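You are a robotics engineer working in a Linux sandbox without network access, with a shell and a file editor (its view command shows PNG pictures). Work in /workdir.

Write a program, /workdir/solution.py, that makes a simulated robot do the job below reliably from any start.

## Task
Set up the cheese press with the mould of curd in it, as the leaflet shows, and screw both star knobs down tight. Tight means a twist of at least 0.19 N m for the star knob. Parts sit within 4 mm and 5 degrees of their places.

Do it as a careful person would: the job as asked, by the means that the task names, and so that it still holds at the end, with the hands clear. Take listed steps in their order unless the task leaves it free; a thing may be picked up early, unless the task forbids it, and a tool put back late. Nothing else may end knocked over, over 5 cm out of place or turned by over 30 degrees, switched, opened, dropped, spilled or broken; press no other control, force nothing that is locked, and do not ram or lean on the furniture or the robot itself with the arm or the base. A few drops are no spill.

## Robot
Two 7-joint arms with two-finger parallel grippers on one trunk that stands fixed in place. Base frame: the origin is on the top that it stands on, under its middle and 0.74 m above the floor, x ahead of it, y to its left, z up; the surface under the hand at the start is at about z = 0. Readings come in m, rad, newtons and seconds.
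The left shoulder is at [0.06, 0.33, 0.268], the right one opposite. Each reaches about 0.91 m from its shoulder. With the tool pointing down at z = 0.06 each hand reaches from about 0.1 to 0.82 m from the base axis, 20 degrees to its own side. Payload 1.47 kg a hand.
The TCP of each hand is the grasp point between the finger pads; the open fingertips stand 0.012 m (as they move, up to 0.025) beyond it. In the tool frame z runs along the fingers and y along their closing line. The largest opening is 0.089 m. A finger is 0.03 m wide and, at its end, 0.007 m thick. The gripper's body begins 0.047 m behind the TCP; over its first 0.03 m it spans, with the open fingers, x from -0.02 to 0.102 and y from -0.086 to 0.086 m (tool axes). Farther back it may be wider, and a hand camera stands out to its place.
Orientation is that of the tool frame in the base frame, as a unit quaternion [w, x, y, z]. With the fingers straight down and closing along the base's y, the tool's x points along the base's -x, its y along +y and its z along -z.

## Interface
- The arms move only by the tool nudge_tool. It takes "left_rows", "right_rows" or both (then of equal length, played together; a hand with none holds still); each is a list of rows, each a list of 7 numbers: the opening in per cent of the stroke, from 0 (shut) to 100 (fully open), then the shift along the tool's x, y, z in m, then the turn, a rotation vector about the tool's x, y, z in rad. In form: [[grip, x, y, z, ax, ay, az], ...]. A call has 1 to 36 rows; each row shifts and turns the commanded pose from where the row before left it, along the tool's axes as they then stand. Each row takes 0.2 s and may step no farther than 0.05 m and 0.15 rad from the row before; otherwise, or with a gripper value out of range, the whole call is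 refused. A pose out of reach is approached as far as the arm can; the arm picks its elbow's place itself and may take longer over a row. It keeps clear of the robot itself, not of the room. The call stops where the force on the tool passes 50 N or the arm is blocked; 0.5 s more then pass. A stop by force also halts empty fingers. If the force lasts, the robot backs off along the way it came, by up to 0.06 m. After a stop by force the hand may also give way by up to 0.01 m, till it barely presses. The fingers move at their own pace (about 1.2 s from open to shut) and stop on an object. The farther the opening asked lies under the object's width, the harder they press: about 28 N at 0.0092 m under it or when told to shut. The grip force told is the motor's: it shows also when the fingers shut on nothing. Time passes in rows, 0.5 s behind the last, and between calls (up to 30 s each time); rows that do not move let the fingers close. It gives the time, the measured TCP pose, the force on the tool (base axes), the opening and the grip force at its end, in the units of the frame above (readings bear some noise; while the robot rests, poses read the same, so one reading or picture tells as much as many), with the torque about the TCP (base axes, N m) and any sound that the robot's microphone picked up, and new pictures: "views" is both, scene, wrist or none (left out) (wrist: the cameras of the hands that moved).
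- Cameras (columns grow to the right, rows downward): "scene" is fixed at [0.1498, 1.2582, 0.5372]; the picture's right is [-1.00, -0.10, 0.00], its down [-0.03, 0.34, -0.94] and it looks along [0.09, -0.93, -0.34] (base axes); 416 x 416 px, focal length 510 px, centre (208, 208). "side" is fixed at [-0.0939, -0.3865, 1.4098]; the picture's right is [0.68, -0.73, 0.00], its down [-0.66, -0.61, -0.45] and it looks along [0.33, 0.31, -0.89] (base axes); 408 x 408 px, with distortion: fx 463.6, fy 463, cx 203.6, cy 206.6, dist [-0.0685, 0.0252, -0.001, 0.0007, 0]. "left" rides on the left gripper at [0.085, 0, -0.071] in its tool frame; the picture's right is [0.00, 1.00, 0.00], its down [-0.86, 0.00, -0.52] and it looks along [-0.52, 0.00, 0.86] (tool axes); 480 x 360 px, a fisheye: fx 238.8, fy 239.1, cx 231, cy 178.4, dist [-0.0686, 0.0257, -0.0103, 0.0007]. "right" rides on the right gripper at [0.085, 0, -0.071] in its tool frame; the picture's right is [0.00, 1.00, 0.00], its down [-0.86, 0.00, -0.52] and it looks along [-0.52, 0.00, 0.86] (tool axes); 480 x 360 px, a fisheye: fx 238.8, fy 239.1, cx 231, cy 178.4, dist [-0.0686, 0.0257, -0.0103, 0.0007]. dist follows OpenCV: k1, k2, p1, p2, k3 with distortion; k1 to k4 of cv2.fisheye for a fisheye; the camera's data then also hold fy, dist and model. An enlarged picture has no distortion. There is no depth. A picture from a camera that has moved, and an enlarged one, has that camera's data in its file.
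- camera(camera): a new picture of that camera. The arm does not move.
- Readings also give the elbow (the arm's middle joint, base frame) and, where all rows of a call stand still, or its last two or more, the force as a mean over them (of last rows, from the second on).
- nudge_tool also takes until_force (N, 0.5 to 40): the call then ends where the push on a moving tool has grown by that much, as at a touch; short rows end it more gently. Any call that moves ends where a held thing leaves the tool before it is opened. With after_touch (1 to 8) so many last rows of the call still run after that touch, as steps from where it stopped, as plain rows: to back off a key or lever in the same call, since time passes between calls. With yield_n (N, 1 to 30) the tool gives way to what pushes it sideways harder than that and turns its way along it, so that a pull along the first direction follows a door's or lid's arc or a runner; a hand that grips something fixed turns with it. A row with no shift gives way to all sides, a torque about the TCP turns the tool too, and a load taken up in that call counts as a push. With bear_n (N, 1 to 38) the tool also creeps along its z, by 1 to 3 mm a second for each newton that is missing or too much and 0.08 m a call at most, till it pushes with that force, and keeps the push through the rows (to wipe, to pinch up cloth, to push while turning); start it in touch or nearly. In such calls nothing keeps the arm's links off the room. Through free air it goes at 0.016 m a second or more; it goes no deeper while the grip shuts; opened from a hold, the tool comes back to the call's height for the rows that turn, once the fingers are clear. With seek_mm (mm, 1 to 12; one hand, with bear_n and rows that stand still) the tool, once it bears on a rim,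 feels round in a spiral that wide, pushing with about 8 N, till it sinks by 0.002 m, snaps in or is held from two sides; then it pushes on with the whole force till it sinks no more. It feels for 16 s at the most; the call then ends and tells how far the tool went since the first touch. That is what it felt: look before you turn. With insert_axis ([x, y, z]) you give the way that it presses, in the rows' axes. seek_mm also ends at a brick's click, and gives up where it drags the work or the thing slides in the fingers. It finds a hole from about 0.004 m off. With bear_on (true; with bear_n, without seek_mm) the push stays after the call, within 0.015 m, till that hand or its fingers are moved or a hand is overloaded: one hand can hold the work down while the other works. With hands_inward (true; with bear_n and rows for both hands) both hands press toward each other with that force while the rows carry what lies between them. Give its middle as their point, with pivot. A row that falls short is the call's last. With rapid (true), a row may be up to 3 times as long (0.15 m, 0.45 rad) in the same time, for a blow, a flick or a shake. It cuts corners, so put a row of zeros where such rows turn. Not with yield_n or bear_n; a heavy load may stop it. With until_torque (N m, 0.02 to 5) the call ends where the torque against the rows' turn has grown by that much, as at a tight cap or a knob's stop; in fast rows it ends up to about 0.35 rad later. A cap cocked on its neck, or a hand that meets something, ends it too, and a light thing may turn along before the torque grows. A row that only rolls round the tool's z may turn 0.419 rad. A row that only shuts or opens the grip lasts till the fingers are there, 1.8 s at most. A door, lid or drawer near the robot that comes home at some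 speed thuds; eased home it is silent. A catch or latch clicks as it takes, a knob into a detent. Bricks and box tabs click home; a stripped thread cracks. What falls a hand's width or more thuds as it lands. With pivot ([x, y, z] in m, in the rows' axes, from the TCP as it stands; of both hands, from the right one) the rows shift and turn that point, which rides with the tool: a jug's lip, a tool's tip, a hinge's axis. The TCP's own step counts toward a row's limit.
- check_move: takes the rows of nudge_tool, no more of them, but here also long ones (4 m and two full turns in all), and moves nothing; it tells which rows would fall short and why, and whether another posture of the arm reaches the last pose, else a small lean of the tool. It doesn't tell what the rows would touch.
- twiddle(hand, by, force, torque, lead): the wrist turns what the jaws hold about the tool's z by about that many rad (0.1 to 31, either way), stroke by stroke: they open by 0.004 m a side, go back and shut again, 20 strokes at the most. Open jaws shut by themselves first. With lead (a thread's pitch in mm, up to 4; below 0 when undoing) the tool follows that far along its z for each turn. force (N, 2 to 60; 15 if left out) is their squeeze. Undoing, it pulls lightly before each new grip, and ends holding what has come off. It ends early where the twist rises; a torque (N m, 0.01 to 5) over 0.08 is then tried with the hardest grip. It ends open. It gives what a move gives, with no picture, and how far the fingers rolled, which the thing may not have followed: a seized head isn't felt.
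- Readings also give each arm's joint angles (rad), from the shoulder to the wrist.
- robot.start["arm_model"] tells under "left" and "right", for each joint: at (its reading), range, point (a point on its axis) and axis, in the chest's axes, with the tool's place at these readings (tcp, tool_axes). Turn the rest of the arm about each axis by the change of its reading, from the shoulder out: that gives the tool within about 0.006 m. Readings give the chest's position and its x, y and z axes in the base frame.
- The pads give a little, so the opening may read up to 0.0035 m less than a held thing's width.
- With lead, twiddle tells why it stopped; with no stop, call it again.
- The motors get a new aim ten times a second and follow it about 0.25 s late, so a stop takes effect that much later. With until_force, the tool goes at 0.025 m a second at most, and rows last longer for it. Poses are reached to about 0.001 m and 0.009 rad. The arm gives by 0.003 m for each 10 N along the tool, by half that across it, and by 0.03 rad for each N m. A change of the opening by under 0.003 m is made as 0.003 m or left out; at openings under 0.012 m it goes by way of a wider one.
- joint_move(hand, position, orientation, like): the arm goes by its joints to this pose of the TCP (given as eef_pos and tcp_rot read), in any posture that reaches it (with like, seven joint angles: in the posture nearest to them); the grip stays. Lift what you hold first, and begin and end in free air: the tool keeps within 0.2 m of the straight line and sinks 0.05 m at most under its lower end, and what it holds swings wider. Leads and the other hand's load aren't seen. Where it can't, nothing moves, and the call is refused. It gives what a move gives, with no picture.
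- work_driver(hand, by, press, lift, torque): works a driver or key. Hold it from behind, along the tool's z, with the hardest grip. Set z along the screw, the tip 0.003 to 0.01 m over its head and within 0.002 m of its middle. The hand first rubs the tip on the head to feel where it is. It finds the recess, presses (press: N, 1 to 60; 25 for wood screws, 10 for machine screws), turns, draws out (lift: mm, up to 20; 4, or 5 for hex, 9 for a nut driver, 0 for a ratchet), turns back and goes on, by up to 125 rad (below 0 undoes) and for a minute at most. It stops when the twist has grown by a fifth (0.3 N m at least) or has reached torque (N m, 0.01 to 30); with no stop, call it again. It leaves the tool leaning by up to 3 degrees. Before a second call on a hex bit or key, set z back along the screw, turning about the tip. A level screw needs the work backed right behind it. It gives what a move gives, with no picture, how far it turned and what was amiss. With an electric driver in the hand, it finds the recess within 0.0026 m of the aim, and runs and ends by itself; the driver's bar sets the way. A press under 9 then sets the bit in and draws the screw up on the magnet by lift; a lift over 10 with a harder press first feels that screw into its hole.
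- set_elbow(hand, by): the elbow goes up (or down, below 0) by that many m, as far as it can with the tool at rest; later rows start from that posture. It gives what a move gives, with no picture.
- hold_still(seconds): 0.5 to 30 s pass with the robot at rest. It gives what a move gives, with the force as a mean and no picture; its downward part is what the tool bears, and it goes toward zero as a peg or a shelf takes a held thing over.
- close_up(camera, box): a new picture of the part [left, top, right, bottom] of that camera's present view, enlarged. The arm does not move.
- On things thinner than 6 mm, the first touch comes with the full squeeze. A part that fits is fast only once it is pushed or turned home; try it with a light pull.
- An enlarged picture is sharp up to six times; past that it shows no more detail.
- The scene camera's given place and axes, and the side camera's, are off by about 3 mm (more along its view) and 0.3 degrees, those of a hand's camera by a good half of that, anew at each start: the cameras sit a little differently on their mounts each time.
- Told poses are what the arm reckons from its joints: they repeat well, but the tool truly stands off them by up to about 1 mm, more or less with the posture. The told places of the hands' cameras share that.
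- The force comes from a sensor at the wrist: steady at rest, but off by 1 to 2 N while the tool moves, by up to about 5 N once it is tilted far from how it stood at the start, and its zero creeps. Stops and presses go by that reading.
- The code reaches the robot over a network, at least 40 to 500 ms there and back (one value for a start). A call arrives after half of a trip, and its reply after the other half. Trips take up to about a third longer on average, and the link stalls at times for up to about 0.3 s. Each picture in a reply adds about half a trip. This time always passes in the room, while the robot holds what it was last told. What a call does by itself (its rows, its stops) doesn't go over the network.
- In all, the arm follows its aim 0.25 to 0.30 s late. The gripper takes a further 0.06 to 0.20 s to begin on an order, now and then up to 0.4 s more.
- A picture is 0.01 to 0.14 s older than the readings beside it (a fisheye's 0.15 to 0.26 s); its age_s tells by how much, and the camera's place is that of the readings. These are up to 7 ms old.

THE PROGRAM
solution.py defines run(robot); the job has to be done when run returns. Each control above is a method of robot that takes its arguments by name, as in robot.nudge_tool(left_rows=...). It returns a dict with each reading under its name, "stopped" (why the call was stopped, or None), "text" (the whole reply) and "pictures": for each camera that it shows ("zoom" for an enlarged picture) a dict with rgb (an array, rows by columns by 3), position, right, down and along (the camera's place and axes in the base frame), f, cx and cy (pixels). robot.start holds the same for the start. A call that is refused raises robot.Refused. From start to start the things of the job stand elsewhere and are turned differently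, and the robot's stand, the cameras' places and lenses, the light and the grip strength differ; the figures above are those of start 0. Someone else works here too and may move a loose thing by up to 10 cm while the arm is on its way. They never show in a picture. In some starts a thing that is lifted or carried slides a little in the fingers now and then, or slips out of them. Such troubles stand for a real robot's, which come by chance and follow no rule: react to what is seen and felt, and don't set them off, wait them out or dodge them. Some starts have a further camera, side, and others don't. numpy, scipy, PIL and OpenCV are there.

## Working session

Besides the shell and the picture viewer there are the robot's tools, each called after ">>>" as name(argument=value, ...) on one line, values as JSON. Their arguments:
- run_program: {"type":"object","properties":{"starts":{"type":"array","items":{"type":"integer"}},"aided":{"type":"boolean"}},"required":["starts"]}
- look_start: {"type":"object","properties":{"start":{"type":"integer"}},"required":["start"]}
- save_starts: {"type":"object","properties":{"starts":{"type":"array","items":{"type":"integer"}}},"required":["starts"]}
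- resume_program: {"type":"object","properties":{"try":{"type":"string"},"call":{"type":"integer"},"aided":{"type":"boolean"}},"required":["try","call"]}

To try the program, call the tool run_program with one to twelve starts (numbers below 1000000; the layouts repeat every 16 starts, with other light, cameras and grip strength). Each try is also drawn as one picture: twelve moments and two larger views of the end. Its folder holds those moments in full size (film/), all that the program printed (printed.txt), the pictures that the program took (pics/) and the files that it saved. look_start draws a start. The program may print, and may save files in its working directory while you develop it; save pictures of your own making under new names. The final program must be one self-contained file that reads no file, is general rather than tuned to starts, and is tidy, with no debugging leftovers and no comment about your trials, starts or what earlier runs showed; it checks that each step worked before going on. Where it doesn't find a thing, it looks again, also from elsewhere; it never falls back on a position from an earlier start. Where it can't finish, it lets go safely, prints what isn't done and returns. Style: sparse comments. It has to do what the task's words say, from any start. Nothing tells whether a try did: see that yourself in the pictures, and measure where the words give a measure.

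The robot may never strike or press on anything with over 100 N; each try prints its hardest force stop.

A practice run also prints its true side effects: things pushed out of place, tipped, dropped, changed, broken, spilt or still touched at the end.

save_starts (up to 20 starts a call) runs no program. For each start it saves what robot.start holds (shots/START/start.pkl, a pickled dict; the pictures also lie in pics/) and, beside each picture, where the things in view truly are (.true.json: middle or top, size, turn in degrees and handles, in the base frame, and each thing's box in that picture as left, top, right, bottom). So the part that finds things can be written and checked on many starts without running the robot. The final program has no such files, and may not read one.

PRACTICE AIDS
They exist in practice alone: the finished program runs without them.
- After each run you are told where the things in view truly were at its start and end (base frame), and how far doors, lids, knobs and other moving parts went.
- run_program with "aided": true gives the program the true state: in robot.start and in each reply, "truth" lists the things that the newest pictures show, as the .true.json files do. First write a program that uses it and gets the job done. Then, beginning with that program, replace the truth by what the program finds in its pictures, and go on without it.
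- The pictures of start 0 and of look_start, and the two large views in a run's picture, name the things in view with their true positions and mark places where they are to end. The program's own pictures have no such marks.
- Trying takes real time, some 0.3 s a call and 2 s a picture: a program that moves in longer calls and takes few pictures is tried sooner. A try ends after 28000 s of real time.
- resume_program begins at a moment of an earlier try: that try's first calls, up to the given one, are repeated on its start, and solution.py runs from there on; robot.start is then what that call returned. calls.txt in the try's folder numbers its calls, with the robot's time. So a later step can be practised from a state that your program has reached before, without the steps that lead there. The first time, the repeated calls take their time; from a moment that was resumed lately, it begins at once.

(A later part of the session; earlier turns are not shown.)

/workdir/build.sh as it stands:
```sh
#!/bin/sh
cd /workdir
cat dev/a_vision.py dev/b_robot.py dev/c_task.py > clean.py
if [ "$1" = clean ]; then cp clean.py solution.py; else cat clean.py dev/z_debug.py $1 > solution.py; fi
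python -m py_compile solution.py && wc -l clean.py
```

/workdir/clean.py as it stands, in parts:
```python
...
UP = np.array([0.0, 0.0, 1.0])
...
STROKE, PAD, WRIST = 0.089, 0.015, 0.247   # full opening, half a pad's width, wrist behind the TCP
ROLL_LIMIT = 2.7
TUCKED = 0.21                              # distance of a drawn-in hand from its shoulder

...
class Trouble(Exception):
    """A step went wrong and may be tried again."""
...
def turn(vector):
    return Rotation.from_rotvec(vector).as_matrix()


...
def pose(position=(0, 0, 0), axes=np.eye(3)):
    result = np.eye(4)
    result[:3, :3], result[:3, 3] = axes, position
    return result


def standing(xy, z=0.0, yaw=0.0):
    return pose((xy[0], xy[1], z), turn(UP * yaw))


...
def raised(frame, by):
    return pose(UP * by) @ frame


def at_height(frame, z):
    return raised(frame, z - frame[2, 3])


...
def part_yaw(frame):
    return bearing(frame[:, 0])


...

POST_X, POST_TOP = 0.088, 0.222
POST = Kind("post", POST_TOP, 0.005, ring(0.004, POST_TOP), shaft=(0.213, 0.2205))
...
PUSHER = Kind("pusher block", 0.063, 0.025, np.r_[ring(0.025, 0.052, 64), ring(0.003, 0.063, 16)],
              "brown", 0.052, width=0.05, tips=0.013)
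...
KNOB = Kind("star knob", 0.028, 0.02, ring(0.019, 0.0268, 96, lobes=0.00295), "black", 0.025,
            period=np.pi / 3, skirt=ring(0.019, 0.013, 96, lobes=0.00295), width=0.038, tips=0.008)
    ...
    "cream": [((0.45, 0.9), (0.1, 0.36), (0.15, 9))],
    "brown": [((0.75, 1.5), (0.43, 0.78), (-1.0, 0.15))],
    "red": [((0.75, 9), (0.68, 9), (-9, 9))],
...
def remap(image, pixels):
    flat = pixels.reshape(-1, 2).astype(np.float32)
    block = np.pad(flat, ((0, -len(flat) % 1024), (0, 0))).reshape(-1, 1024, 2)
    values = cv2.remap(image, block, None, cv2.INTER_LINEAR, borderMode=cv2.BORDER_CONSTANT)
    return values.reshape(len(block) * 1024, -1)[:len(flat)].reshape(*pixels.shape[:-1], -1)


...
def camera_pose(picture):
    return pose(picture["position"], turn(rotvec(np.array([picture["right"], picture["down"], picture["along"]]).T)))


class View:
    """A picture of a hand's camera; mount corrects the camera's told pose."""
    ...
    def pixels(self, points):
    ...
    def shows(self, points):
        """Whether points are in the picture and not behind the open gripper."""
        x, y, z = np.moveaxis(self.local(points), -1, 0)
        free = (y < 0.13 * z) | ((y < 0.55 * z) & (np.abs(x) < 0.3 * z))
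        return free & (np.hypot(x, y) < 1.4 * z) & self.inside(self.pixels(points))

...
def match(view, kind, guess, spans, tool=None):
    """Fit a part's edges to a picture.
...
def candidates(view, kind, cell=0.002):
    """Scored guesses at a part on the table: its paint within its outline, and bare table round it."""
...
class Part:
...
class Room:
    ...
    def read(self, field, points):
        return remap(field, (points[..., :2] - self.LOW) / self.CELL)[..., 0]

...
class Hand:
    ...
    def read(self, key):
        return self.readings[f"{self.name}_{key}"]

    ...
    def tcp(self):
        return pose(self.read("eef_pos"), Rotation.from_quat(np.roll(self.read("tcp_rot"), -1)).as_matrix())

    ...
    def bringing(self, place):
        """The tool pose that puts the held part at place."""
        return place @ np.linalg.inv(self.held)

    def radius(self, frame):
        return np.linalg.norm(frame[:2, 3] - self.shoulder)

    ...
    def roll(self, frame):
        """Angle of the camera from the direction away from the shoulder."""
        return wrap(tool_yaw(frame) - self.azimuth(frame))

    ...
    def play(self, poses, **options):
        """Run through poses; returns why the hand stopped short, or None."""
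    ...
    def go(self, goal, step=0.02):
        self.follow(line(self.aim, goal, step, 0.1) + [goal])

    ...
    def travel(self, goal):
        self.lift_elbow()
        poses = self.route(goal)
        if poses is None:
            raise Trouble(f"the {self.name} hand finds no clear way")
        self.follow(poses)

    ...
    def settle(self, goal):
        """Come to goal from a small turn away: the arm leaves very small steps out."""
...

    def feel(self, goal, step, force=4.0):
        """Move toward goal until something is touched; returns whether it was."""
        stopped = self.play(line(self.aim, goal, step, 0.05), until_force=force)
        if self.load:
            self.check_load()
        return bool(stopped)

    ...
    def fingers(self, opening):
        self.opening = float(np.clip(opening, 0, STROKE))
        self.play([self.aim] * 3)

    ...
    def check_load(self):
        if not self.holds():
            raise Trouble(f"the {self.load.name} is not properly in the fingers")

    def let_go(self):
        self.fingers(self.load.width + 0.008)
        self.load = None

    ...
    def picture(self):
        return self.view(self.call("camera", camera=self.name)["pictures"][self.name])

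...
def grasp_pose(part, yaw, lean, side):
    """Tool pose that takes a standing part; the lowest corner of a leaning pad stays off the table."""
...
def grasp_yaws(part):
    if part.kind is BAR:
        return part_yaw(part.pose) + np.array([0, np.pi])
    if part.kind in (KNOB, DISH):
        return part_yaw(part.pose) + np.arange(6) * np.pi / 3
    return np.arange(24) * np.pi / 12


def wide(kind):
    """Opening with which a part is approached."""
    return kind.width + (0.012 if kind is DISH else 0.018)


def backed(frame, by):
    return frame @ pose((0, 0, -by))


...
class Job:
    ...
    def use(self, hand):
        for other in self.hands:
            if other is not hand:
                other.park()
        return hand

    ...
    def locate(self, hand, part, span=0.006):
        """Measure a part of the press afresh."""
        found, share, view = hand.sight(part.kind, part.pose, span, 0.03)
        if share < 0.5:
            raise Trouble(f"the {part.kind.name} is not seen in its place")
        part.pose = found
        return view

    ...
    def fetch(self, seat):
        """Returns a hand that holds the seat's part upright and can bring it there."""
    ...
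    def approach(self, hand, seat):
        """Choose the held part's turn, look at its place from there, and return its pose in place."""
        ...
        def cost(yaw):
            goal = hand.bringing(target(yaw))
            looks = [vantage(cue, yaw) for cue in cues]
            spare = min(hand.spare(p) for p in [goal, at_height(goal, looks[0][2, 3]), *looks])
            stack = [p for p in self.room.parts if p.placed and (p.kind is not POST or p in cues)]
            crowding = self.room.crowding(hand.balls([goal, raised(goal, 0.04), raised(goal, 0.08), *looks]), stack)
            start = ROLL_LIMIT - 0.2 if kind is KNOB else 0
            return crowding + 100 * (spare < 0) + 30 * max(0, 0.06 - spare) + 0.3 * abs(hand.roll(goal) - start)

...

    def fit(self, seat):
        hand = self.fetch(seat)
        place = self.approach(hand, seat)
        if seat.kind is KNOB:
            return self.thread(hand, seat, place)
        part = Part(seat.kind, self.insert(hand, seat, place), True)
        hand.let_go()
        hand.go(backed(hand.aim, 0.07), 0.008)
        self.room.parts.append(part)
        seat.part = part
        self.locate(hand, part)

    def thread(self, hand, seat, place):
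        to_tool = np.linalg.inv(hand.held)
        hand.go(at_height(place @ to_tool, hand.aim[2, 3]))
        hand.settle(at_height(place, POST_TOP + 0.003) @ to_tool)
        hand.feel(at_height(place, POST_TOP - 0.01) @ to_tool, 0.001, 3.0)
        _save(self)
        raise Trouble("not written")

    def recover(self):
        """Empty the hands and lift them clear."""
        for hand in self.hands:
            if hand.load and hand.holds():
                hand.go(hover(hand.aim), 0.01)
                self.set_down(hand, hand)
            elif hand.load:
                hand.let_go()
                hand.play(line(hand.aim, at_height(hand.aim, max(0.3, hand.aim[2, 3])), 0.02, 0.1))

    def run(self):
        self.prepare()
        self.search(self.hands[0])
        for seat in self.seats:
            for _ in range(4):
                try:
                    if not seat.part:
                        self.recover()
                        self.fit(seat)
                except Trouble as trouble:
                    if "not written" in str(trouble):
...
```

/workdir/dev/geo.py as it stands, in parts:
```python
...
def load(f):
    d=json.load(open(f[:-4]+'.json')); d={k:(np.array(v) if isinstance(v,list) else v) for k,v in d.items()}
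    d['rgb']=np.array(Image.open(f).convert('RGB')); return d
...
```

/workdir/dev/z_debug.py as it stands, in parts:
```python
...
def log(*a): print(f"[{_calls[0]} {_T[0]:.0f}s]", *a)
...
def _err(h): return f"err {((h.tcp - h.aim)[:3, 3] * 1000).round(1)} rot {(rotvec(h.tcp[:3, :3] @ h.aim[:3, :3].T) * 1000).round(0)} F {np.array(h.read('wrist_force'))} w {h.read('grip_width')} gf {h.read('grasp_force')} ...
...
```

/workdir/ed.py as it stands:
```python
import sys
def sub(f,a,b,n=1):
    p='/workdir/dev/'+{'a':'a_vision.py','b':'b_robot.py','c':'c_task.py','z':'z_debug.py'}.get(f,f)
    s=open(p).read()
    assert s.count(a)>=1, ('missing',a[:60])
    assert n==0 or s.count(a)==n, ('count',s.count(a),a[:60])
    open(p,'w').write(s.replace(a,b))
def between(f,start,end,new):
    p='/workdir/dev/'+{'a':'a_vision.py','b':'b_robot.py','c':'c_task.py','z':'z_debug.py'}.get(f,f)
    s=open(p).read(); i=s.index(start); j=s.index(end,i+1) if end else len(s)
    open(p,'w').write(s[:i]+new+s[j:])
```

>>> resume_program(try="runs/021_start3", call=449)

```text
start 3: the program ran to its end; ended at 900 s after 34 calls; force stops 0; side effects: none; picture: runs/023_start3/film.png
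truly, at the start (base frame, m): press base middle [0.407, -0.117, 0.111], turned 172.0 degrees; whey dish middle [0.4, 0.185, 0.012], turned 132.0 degrees; curd mould middle [0.387, -0.448, 0.037], turned -104.0 degrees; follower disc middle [0.147, 0.103, 0.019], turned -4.0 degrees; pusher block middle [0.19, -0.429, 0.032], turned 33.0 degrees; press bar middle [0.228, -0.1, 0.009], turned -90.0 degrees; press spring middle [0.294, 0.323, 0.018], turned 47.0 degrees; thrust washer middle [0.244, -0.344, 0.005], turned -33.0 degrees; press spring middle [0.271, 0.112, 0.018], turned -84.0 degrees; thrust washer middle [0.558, -0.265, 0.005], turned 0.0 degrees; star knob middle [0.171, -0.177, 0.014], turned 5.0 degrees; star knob middle [0.285, -0.27, 0.014], turned 149.0 degrees; leaflet middle [0.633, 0.225, 0.133], turned -83.0 degrees
truly, at the end (base frame, m): press base middle [0.407, -0.117, 0.111], turned 172.0 degrees; whey dish middle [0.407, -0.118, 0.042], turned 173.0 degrees; curd mould middle [0.407, -0.118, 0.071], turned -82.0 degrees; follower disc middle [0.408, -0.118, 0.103], turned 18.0 degrees; pusher block middle [0.408, -0.119, 0.129], turned 112.0 degrees; press bar middle [0.228, -0.1, 0.009], turned -90.0 degrees; press spring middle [0.293, 0.323, 0.018], turned 64.0 degrees; thrust washer middle [0.244, -0.344, 0.005], turned -33.0 degrees; press spring middle [0.271, 0.112, 0.018], turned -93.0 degrees; thrust washer middle [0.561, -0.264, 0.005], turned 0.0 degrees; star knob middle [0.171, -0.177, 0.014], turned 5.0 degrees; star knob middle [0.494, -0.13, 0.231], turned 6.0 degrees; leaflet middle [0.633, 0.225, 0.133], turned -83.0 degrees
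2]
left_torque: [-0.02, 0.02, 0.02]
left_grip_width: 0.0297
left_grasp_force: 0.0
left_joint angles: [-1.431, -0.93, 0.068, 2.428, 0.058, 1.644, 1.482]
left_elbow: [0.0348, 0.128, 0.4851]
right_eef_pos: [0.4939, -0.13, 0.2523]
right_tcp_rot: [0.0, -0.539, 0.842, 0.0]
right_wrist_force: [-0.7, -0.1, 2.7]
right_torque: [0.0, -0.04, 0.03]
right_grip_width: 0.0372
right_grasp_force: 27.6
right_joint angles: [0.202, 0.012, 0.23, 1.957, -0.003, 1.173, 2.438]
right_elbow: [0.1109, -0.3069, 0.5601]
right joints allow a turn about the tool's z of: [0.524, -5.411]
chest position: [-0.0001, 0.0, 0.2679]
chest axes: [[1.0, 0.0, 0.0], [0.0, 1.0, 0.0], [0.0, 0.0, 1.0]]
stops so far: 1, the hardest at 64 N
t: 869.0
left_eef_pos: [0.1158, 0.5319, 0.3404]
left_tcp_rot: [0.002, 0.136, 0.991, 0.0]
left_wrist_force: [0.0, 0.1, 0.3]
left_mean force: [0.1, 0.04, 0.19]
left_torque: [-0.02, 0.0, 0.02]
left_grip_width: 0.0297
left_grasp_force: 0.0
left_joint angles: [-1.431, -0.93, 0.068, 2.428, 0.058, 1.644, 1.482]
left_elbow: [0.0348, 0.128, 0.4851]
right_eef_pos: [0.4938, -0.1299, 0.2511]
right_tcp_rot: [0.0, -0.54, 0.842, 0.001]
right_wrist_force: [-0.4, 0.1, 0.0]
right_mean force: [-0.31, 0.1, 0.03]
right_torque: [-0.01, -0.05, -0.01]
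right_grip_width: 0.0549
right_grasp_force: 0.1
right_joint angles: [0.213, 0.014, 0.22, 1.958, -0.002, 1.169, 2.433]
right_elbow: [0.1121, -0.3071, 0.5601]
chest position: [-0.0001, 0.0, 0.2679]
chest axes: [[1.0, 0.0, 0.0], [0.0, 1.0, 0.0], [0.0, 0.0, 1.0]]
stops so far: 1, the hardest at 64 N
fingers rolled: 6.283
strokes: 3
t: 899.0
left_eef_pos: [0.1158, 0.5319, 0.3404]
left_tcp_rot: [0.002, 0.136, 0.991, 0.0]
left_wrist_force: [0.2, 0.1, 0.2]
left_mean force: [0.15, -0.03, 0.17]
left_torque: [-0.01, 0.03, 0.02]
left_grip_width: 0.0297
left_grasp_force: 0.1
left_joint angles: [-1.431, -0.93, 0.068, 2.428, 0.058, 1.644, 1.482]
left_elbow: [0.0348, 0.128, 0.4851]
right_eef_pos: [0.4939, -0.1302, 0.2491]
right_tcp_rot: [0.001, -0.542, 0.841, 0.002]
right_wrist_force: [-0.5, -0.1, 0.1]
right_mean force: [-0.45, -0.19, 0.09]
right_torque: [0.02, -0.07, -0.01]
right_grip_width: 0.0549
right_grasp_force: 0.0
right_joint angles: [0.223, 0.014, 0.208, 1.965, 0.002, 1.164, 2.426]
right_elbow: [0.1121, -0.3071, 0.5601]
chest position: [-0.0001, 0.0, 0.2679]
chest axes: [[1.0, 0.0, 0.0], [0.0, 1.0, 0.0], [0.0, 0.0, 1.0]]
stops so far: 1, the hardest at 64 N
fingers rolled: 6.283
strokes: 3
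[483 899s] TROUBLE not written
<run_path>.Trouble: not written
```

```bash
cd /workdir && sed -n '/feel True/,$p' runs/023_start3/log.txt | cut -c1-700 | grep -v "^left_\|^chest\|^right_\(eef\|tcp\|wrist\|torque\|grip\|grasp\|elbow\|joint angles\)" | head -70
```

```text
[473 828s] feel True foot [ 493.6  -129.91  221.78  171.48    0.  ] err [-0.   0.1 -0.1] rot [ 1.  1. -2.] F [ 0.  -0.3  0.5] w 0.0372 gf 27.7
[473 828s] touch foot 221.78 roll 2.56 xy [ 493.599  -129.9069] F [0.0, -0.3, 0.5] T [0.08, -0.02, 0.0] 0.0372 stopped in row 6 (right hand): the force on the tool changed by as much as was asked; the commanded pose now lies on the row's line, as far along as the tool got
t: 827.7
right joints allow a turn about the tool's z of: [5.585, -0.349]
stops so far: 1, the hardest at 64 N
stopped in row 6 (right hand): the force on the tool changed by as much as was 
[474 830s] stroke foot 221.48 roll 1.56 xy [ 493.6156 -129.8964] F [-1.1, -0.5, 2.5] T [0.02, -0.06, 0.03] 0.0372 None
t: 830.2
right joints allow a turn about the tool's z of: [4.538, -1.396]
stops so far: 1, the hardest at 64 N
[475 833s] stroke foot 221.28 roll 0.56 xy [ 493.6847 -129.9513] F [-0.8, -0.8, 2.6] T [0.03, -0.04, 0.04] 0.0372 None
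t: 832.6
right joints allow a turn about the tool's z of: [3.491, -2.443]
stops so far: 1, the hardest at 64 N
[476 835s] stroke foot 221.08 roll -0.44 xy [ 493.911 -130.313] F [-0.7, -1.1, 2.7] T [0.05, -0.05, 0.03] 0.0372 None
t: 835.0
right joints allow a turn about the tool's z of: [2.618, -3.491]
stops so far: 1, the hardest at 64 N
[477 837s] stroke foot 220.78 roll -1.43 xy [ 493.8277 -130.288 ] F [-0.8, -0.6, 2.7] T [0.03, -0.07, 0.05] 0.0372 None
t: 837.4
right joints allow a turn about the tool's z of: [1.571, -4.363]
stops so far: 1, the hardest at 64 N
[478 840s] stroke foot 220.58 roll -2.43 xy [ 493.7263 -130.2629] F [-0.7, -0.1, 2.7] T [0.0, -0.04, 0.03] 0.0372 None
t: 839.9
right joints allow a turn about the tool's z of: [0.524, -5.411]
stops so far: 1, the hardest at 64 N
[480 869s] TEXT t: 869.0 | left_eef_pos: [0.1158, 0.5319, 0.3404] | left_tcp_rot: [0.002, 0.136, 0.991, 0.0] | left_wrist_force: [0.0, 0.1, 0.3] | left_mean force: [0.1, 0.04, 0.19] | left_torque: [-0.02, 0.0, 0.02] | left_grip_width: 0.0297 | left_grasp_force: 0.0 | left_joint angles: [-1.431, -0.93, 0.068, 2.428, 0.058, 1.644, 1.482] | left_elbow: [0.0348, 0.128, 0.4851] | right_eef_pos: [0.4938, -0.1299, 0.2511] | right_tcp_rot: [0.0, -0.54, 0.842, 0.001] | right_wrist_force: [-0.4, 0.1, 0.0] | right_mean force: [-0.31, 0.1, 0.03] | right_torque: [-0.01, -0.05, -0.01] | right_grip_width: 0.0549 | right_grasp_force: 0.1 | right_joint angles: [0.213, 0.014, 0.22, 1.958, -0.002, 1.169, 2.433
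[480 869s] twiddle foot 219.38 roll -2.43 xy [ 493.5925 -130.1098] F [-0.4, 0.1, 0.0] T [-0.01, -0.05, -0.01] 0.0549 None
t: 869.0
right_mean force: [-0.31, 0.1, 0.03]
stops so far: 1, the hardest at 64 N
fingers rolled: 6.283
strokes: 3
[482 899s] TEXT t: 899.0 | left_eef_pos: [0.1158, 0.5319, 0.3404] | left_tcp_rot: [0.002, 0.136, 0.991, 0.0] | left_wrist_force: [0.2, 0.1, 0.2] | left_mean force: [0.15, -0.03, 0.17] | left_torque: [-0.01, 0.03, 0.02] | left_grip_width: 0.0297 | left_grasp_force: 0.1 | left_joint angles: [-1.431, -0.93, 0.068, 2.428, 0.058, 1.644, 1.482] | left_elbow: [0.0348, 0.128, 0.4851] | right_eef_pos: [0.4939, -0.1302, 0.2491] | right_tcp_rot: [0.001, -0.542, 0.841, 0.002] | right_wrist_force: [-0.5, -0.1, 0.1] | right_mean force: [-0.45, -0.19, 0.09] | right_torque: [0.02, -0.07, -0.01] | right_grip_width: 0.0549 | right_grasp_force: 0.0 | right_joint angles: [0.223, 0.014, 0.208, 1.965, 0.002, 1.16
[482 899s] twiddle foot 217.38 roll -2.43 xy [ 493.7125 -130.323 ] F [-0.5, -0.1, 0.1] T [0.02, -0.07, -0.01] 0.0549 None
t: 899.0
right_mean force: [-0.45, -0.19, 0.09]
stops so far: 1, the hardest at 64 N
fingers rolled: 6.283
strokes: 3
[483 899s] TROUBLE not written
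Traceback (most recent call last):
  File "solution.py", line 1189, in run
    try: job.run()
         ~~~~~~~^^
  File "solution.py", line 1097, in run
    self.fit(seat)
    ~~~~~~~~^^^^^^
  File "solution.py", line 1146, in f
    r = g(self, *a, **k); after(self, r, *a, **k); return r
  File "solution.py", line 1146, in f
    r = g(self, *a, **k); after(self, r, *a, **k); return r
  File "solution.py", line 1063, in fit
    return self.thread(hand, seat, place)
           ~~~~~~~~~~~^^^^^^^^^^^^^^^^^^^
  File "solution.py", line 1216, in _thread
    raise Trouble("not written")
<run_path>.Trouble: not written
[483 899s] end
```

```bash
cd /workdir && grep -n "scan\|mount" runs/019_start3/log.txt | cut -c1-220; python - <<'E'
import pickle
s=pickle.load(open('/workdir/shots/3/start.pkl','rb'))
print(s['arm_model']['right'])
print([k for k in s.keys()])
E
```

```text
9:[17 22s] scan right [ 142.6  -116.6   339.8    68.91    0.11] missing ['curd mould', 'whey dish', 'follower disc', 'pusher block', 'press spring', 'thrust washer', 'star knob']
14:[24 32s] scan right [381.   -59.1  339.2   40.13   0.34] missing ['curd mould', 'whey dish', 'pusher block', 'press spring', 'thrust washer']
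18:[30 38s] scan right [ 458.   -289.4   340.2     5.84    0.23] missing ['whey dish', 'pusher block', 'press spring']
19:[33 44s] scan right [ 295.6  -377.5   340.    -11.25    0.34] missing ['whey dish', 'pusher block', 'press spring']
23:[41 60s] scan left [143.1  115.8  338.9  -68.97   0.32] missing ['pusher block']
24:[44 66s] scan left [381.2   59.1  340.4  -40.13   0.26] missing ['pusher block']
25:[47 70s] scan left [457.9  290.2  340.5   -5.84   0.26] missing ['pusher block']
27:[51 73s] scan left [295.4  377.   339.6   11.25   0.57] missing ['pusher block']
28:[54 78s] scan left [143.4  116.1  338.9  -68.65   0.51] missing ['pusher block']
29:[57 82s] scan left [381.6   59.3  340.4  -40.24   0.26] missing ['pusher block']
30:[60 86s] scan left [457.5  290.2  341.    -5.73   0.26] missing ['pusher block']
32:[64 90s] scan left [295.5  378.   340.    11.36   0.36] missing ['pusher block']
35:[71 108s] scan right [ 142.1  -115.6   340.2    68.91    0.16] missing ['pusher block']
36:[74 112s] scan right [380.6  -58.7  340.4   40.24   0.  ] missing ['pusher block']
37:[77 116s] scan right [ 458.2  -288.7   340.7     5.84    0.11] missing ['pusher block']
38:[80 119s] scan right [ 296.3  -377.    339.8   -11.36    0.26] missing ['pusher block']
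40:[87 138s] scan left [ 53.9  100.2  340.7  -91.46   0.  ] missing ['pusher block']
41:[90 142s] scan left [223.8    9.7  340.9  -63.18   0.26] missing ['pusher block']
42:[93 145s] scan left [265.9  188.4  340.2  -34.44   0.34] missing ['pusher block']
44:[97 149s] scan left [457.1   -4.6  340.8  -39.99   0.11] missing ['pusher block']
45:[100 153s] scan left [537.7  182.6  340.4  -17.25   0.23] missing ['pusher block']
46:[103 158s] scan left [490.3  463.1  339.4   16.91   0.34] missing ['pusher block']
50:[111 177s] scan right [  55.3  -100.5   337.3    91.62    0.36] missing ['pusher block']
51:[114 181s] scan right [225.4   -9.6  337.8   62.93   0.26] missing ['pusher block']
53:[118 185s] scan right [ 266.7  -189.6   339.     34.3     0.11] missing ['pusher block']
54:[121 190s] scan right [458.7    4.3  339.4   39.88   0.11] missing ['pusher block']
55:[124 193s] scan right [ 537.7  -183.    340.4    17.14    0.36] missing ['pusher block']
57:[128 197s] scan right [ 489.3  -463.4   340.8   -17.02    0.26] missing []
64:[146 228s] mount left [-1.6318  0.9658 -3.5527] [ 1.6861  0.2778 -0.5572]
89:[194 312s] mount right [-1.207   1.0369 -0.3612] [ 0.4976  2.931  -0.6599]
{'at': [1.11177, -0.52098, -0.4386, 2.11953, -0.2145, 1.50343, -2.40175], 'range': [[-3.05433, 3.05433], [-2.02458, 2.05949], [-3.05433, 3.05433], [-0.05236, 3.15905], [-3.05433, 3.05433], [-1.65806, 3.10669], [-3.05433, 3.05433]], 'point': [[0.06, -0.33, 0.0], [0.06, -0.33, 0.0], [-0.0046, -0.4607, 0.2542], [0.0336, -0.4337, 0.2778], [0.3008, -0.2119, 0.3301], [0.3008, -0.2119, 0.3301], [0.357, -0.1607, 0.2331]], 'axis': [[0.0, 0.0, 1.0], [-0.8965, 0.4431, 0.0], [-0.2205, -0.4462, 0.8673], [-0.6484, 0.7314, 0.2114], [0.7368, 0.6727, -0.0679], [-0.6743, 0.7384, -0.001], [0.0003, -0.001, -1.0]], 'slides':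 [False, False, False, False, False, False, False], 'tcp': [0.357, -0.1609, 0.0833], 'tool_axes': [[-1.0, -0.0002, -0.0003], [-0.0002, 1.0, -0.001], [0.0003, -0.001, -1.0]]}
['stopped', 'text', 't', 'left_eef_pos', 'left_tcp_rot', 'left_wrist_force', 'left_torque', 'left_grip_width', 'left_grasp_force', 'left_joint angles', 'left_elbow', 'right_eef_pos', 'right_tcp_rot', 'right_wrist_force', 'right_torque', 'right_grip_width', 'right_grasp_force', 'right_joint angles', 'right_elbow', 'chest position', 'chest axes', 'pictures', 'arm_model']
```

```bash
cd /workdir && ls runs/019_start3/pics | grep -v json | head -40 | tr '\n' ' '; cat > dev/t3.py <<'E'
exec(open('/workdir/dev/geo.py').read())
ims=[]
for f in sorted(glob.glob('/workdir/runs/019_start3/pics/*right.png')):
    p=load(f); v=View(p,camera_pose(p),np.eye(4))
    pt=np.array([0.19,-0.429,0.052])
    if not v.shows(pt): continue
    c=candidates(v,PUSHER); u=v.pixels(pt).astype(int)
    pts=pt+np.array([[0.015,0,0],[-0.015,0,0],[0,0.015,0],[0,-0.015,0]])
    print(f[-14:],[(round(float(s),2),g[:2,3].round(3)) for s,k,g in c if np.linalg.norm(g[:2,3]-pt[:2])<0.05], (remap(v.colours,v.pixels(pts))-v.table_colour).mean(0), [round(match(v,PUSHER,g,(0.02,0.02,0,0,0,0))[1],2) for s,k,g in c if np.linalg.norm(g[:2,3]-pt[:2])<0.05])
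    ims.append(cv2.resize(cv2.getRectSubPix(p['rgb'],(100,100),tuple(map(float,u))),(300,300),interpolation=cv2.INTER_CUBIC))
Image.fromarray(np.hstack(ims[:6])).save('/workdir/m.png')
E
python dev/t3.py
```

```text
000_left.png 000_right.png 000_scene.png 000_side.png 005_left.png 007_right.png 015_right.png 016_zoom.png 018_zoom.png 019_zoom.png 020_zoom.png 021_zoom.png 025_right.png 026_zoom.png 027_zoom.png 028_zoom.png 029_zoom.png 033_right.png 034_zoom.png 035_zoom.png 036_zoom.png 040_right.png 048_left.png 049_zoom.png 050_zoom.png 054_left.png 057_left.png 061_left.png 062_zoom.png 066_left.png 069_left.png 073_left.png 077_left.png 078_zoom.png 087_right.png 090_right.png 094_right.png 097_right.png 106_left.png 109_left.png /000_right.png [(0.53, array([ 0.2  , -0.404]))] [ 1.012  0.529 -0.389] [np.float64(0.91)]
/007_right.png [(0.69, array([ 0.19 , -0.426]))] [ 1.     0.533 -0.55 ] [np.float64(0.91)]
/025_right.png [(0.33, array([ 0.18 , -0.414]))] [ 0.915  0.483 -0.318] [np.float64(0.71)]
/033_right.png [(0.41, array([ 0.231, -0.41 ])), (0.32, array([ 0.185, -0.43 ]))] [ 0.642  0.344 -0.05 ] [np.float64(0.59), np.float64(0.84)]
/040_right.png [(0.43, array([ 0.195, -0.427]))] [ 0.684  0.371 -0.234] [np.float64(0.86)]
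/090_right.png [(0.34, array([ 0.181, -0.416]))] [ 0.868  0.468 -0.281] [np.float64(0.76)]
/094_right.png [(0.41, array([ 0.195, -0.425]))] [ 0.658  0.354 -0.023] [np.float64(0.76)]
/097_right.png [(0.39, array([ 0.196, -0.427]))] [0.586 0.315 0.022] [np.float64(0.92)]
/133_right.png [(0.67, array([ 0.184, -0.427]))] [ 1.091  0.556 -0.404] [np.float64(0.72)]
/137_right.png [] [ 0.963  0.506 -0.325] []
/140_right.png [(0.51, array([ 0.204, -0.397]))] [ 0.911  0.487 -0.305] [np.float64(0.5)]
/145_right.png [] [ 0.852  0.446 -0.235] []
/148_right.png [(0.37, array([ 0.197, -0.423]))] [ 0.695  0.377 -0.125] [np.float64(0.75)]
/152_right.png [(0.41, array([ 0.196, -0.427]))] [ 0.664  0.362 -0.003] [np.float64(0.79)]
```

View /workdir/m.png

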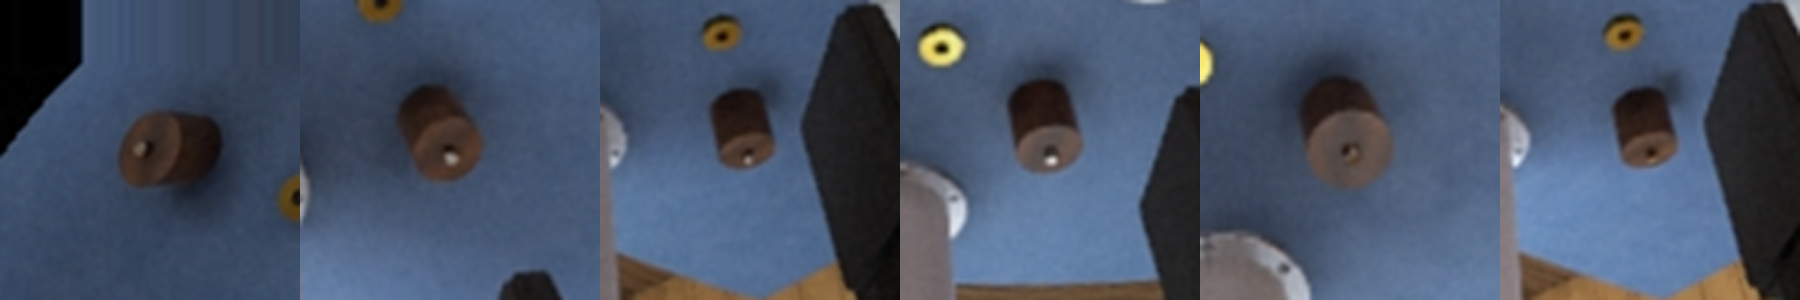

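```bash
cd /workdir && python - <<'E'
from ed import *
sub('a','"brown": [((0.75, 1.5), (0.43, 0.78), (-1.0, 0.15))]','"brown": [((0.52, 1.5), (0.27, 0.78), (-1.0, 0.15))]')
sub('a','POST_X, POST_TOP = 0.088, 0.222','POST_X, POST_TOP, PITCH = 0.088, 0.222, 0.0015')
sub('c','start = ROLL_LIMIT - 0.2 if kind is KNOB else 0','start = 2.4 if kind is KNOB else 0')
between('c','    def fit(self','    def recover(self','''    def fit(self, seat):
        hand = self.fetch(seat)
        place = self.approach(hand, seat)
        part = Part(seat.kind, (self.start_thread if seat.kind is KNOB else self.insert)(hand, seat, place), True)
        hand.let_go()
        self.room.parts.append(part)
        seat.part = part
        if seat.kind is KNOB:
            self.screw(hand, part, seat.z + 0.001, 0.12)
        hand.go(backed(hand.aim, 0.07), 0.008)
        self.locate(hand, part)

    # -- screwing

    def start_thread(self, hand, seat, place):
        """Set the knob on its post, turn it on, and try with a light pull that the thread has taken."""
        hand.go(at_height(hand.bringing(place), hand.aim[2, 3]))
        hand.settle(hand.bringing(at_height(place, POST_TOP + 0.003)))
        if not hand.feel(hand.bringing(at_height(place, POST_TOP - 0.003)), 0.001, 3.0):
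            raise Trouble("the knob does not meet its post")
        hand.twist(min(5.0, hand.roll(hand.aim) + 2.5), 0.14, bear_n=3, until_torque=0.15)
        threaded = hand.tcp
        if not hand.feel(raised(hand.aim, 0.005), 0.0007, 3.0):
            raise Trouble("the knob's thread has not taken")
        hand.go(threaded)
        return standing(place[:2, 3], (threaded @ hand.held)[2, 3], part_yaw(threaded @ hand.held))

    def over(self, hand, knob):
        """The grasp of a threaded knob from which a stroke begins."""
        grasps = [grasp_pose(knob, yaw, 0, 1) for yaw in grasp_yaws(knob)]
        return min(grasps, key=lambda grasp: abs(hand.roll(grasp) - SWEEP / 2))

    def screw(self, hand, knob, z, torque):
        """Turn a knob down stroke by stroke, to z or till it resists with torque; returns whether it does."""
        while knob.pose[2, 3] > z:
            hand.opening = wide(KNOB)
            hand.play([hand.aim])
            hand.twist(hand.roll(hand.aim) - hand.roll(self.over(hand, knob)), 0.41)
            hand.go(raised(self.over(hand, knob), -PITCH / 3))
            hand.fingers(KNOB.width - 0.012)
            hand.load, start = KNOB, hand.roll(hand.tcp)
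            hand.check_load()
            hand.load = None
            sweep = min(SWEEP, (knob.pose[2, 3] - z) / PITCH * 2 * np.pi + 0.5)
            stopped = hand.twist(sweep, 0.41 if knob.pose[2, 3] > 0.2155 else 0.1, until_torque=torque)
            turned = start - hand.roll(hand.tcp)
            knob.pose = knob.pose @ standing((0, 0), -PITCH * turned / (2 * np.pi), -turned)
            log("stroke", round(turned, 2), "z", round(knob.pose[2, 3] * 1000, 2), stopped, "T", hand.read("torque"), _err(hand))
            if stopped:
                break
        hand.fingers(wide(KNOB))
        return bool(stopped)

''')
sub('b','''    def feel(self''','''    def twist(self, by, step, **options):
        """Roll the tool clockwise as seen from above; returns why it stopped short, or None."""
        count = int(abs(by) / step) + 1
        stopped = self.play([self.aim @ pose(axes=turn(UP * by * n / count)) for n in range(1, count + 1)], **options)
        if "bear_n" in options:
            self.aim = at_height(self.aim, self.tcp[2, 3] - 0.0003 * options["bear_n"])
        return stopped

    def feel(self''')
sub('a','ROLL_LIMIT = 2.7\n','ROLL_LIMIT, SWEEP = 2.7, 4 * np.pi / 3     # of the wrist either way, and of one stroke on a knob\n')
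E
cat > dev/x4.py <<'E'
_r = Job.run
def _run(self):
    _r(self)
    for torque in (0.08, 0.14, 0.2, 0.26):
      for seat in self.knobs[::-1]:
        knob = seat.part
        hand = min(self.hands, key=lambda h: h.radius(knob.pose))
        self.use(hand).opening = wide(KNOB)
        hand.travel(raised(self.over(hand, knob), 0.06))
        hand.settle(raised(self.over(hand, knob), 0.025))
        hand.feel(self.over(hand, knob), 0.004)
        log("TIGHTEN", seat.post, torque, self.screw(hand, knob, 0.195, torque))
        hand.go(backed(hand.aim, 0.07), 0.008)
        hand.picture()
Job.run = _run
E
./build.sh dev/x4.py
```

```text
1147 clean.py
```

>>> run_program(starts=[3])

```text
start 3: the program ran to its end; ended at 1136 s after 613 calls; force stops 0; side effects: none; picture: runs/024_start3/film.png
truly, at the start (base frame, m): press base middle [0.407, -0.117, 0.111], turned 172.0 degrees; whey dish middle [0.4, 0.185, 0.012], turned 132.0 degrees; curd mould middle [0.387, -0.448, 0.037], turned -104.0 degrees; follower disc middle [0.147, 0.103, 0.019], turned -4.0 degrees; pusher block middle [0.19, -0.429, 0.032], turned 33.0 degrees; press bar middle [0.228, -0.1, 0.009], turned -90.0 degrees; press spring middle [0.294, 0.323, 0.018], turned 47.0 degrees; thrust washer middle [0.244, -0.344, 0.005], turned -33.0 degrees; press spring middle [0.271, 0.112, 0.018], turned -84.0 degrees; thrust washer middle [0.558, -0.265, 0.005], turned 0.0 degrees; star knob middle [0.171, -0.177, 0.014], turned 5.0 degrees; star knob middle [0.285, -0.27, 0.014], turned 149.0 degrees; leaflet middle [0.633, 0.225, 0.133], turned -83.0 degrees
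truly, at the end (base frame, m): press base middle [0.407, -0.117, 0.111], turned 172.0 degrees; whey dish middle [0.407, -0.116, 0.042], turned 173.0 degrees; curd mould middle [0.407, -0.116, 0.071], turned -80.0 degrees; follower disc middle [0.408, -0.117, 0.103], turned 21.0 degrees; pusher block middle [0.408, -0.117, 0.129], turned 111.0 degrees; press bar middle [0.407, -0.117, 0.159], turned 172.0 degrees; press spring middle [0.32, -0.105, 0.186], turned -7.0 degrees; thrust washer middle [0.32, -0.104, 0.208], turned 21.0 degrees; press spring middle [0.493, -0.13, 0.186], turned -123.0 degrees; thrust washer middle [0.494, -0.129, 0.208], turned 22.0 degrees; star knob middle [0.32, -0.104, 0.228], turned 92.0 degrees; star knob middle [0.494, -0.13, 0.228], turned -100.0 degrees; leaflet middle [0.633, 0.225, 0.133], turned -83.0 degrees
```

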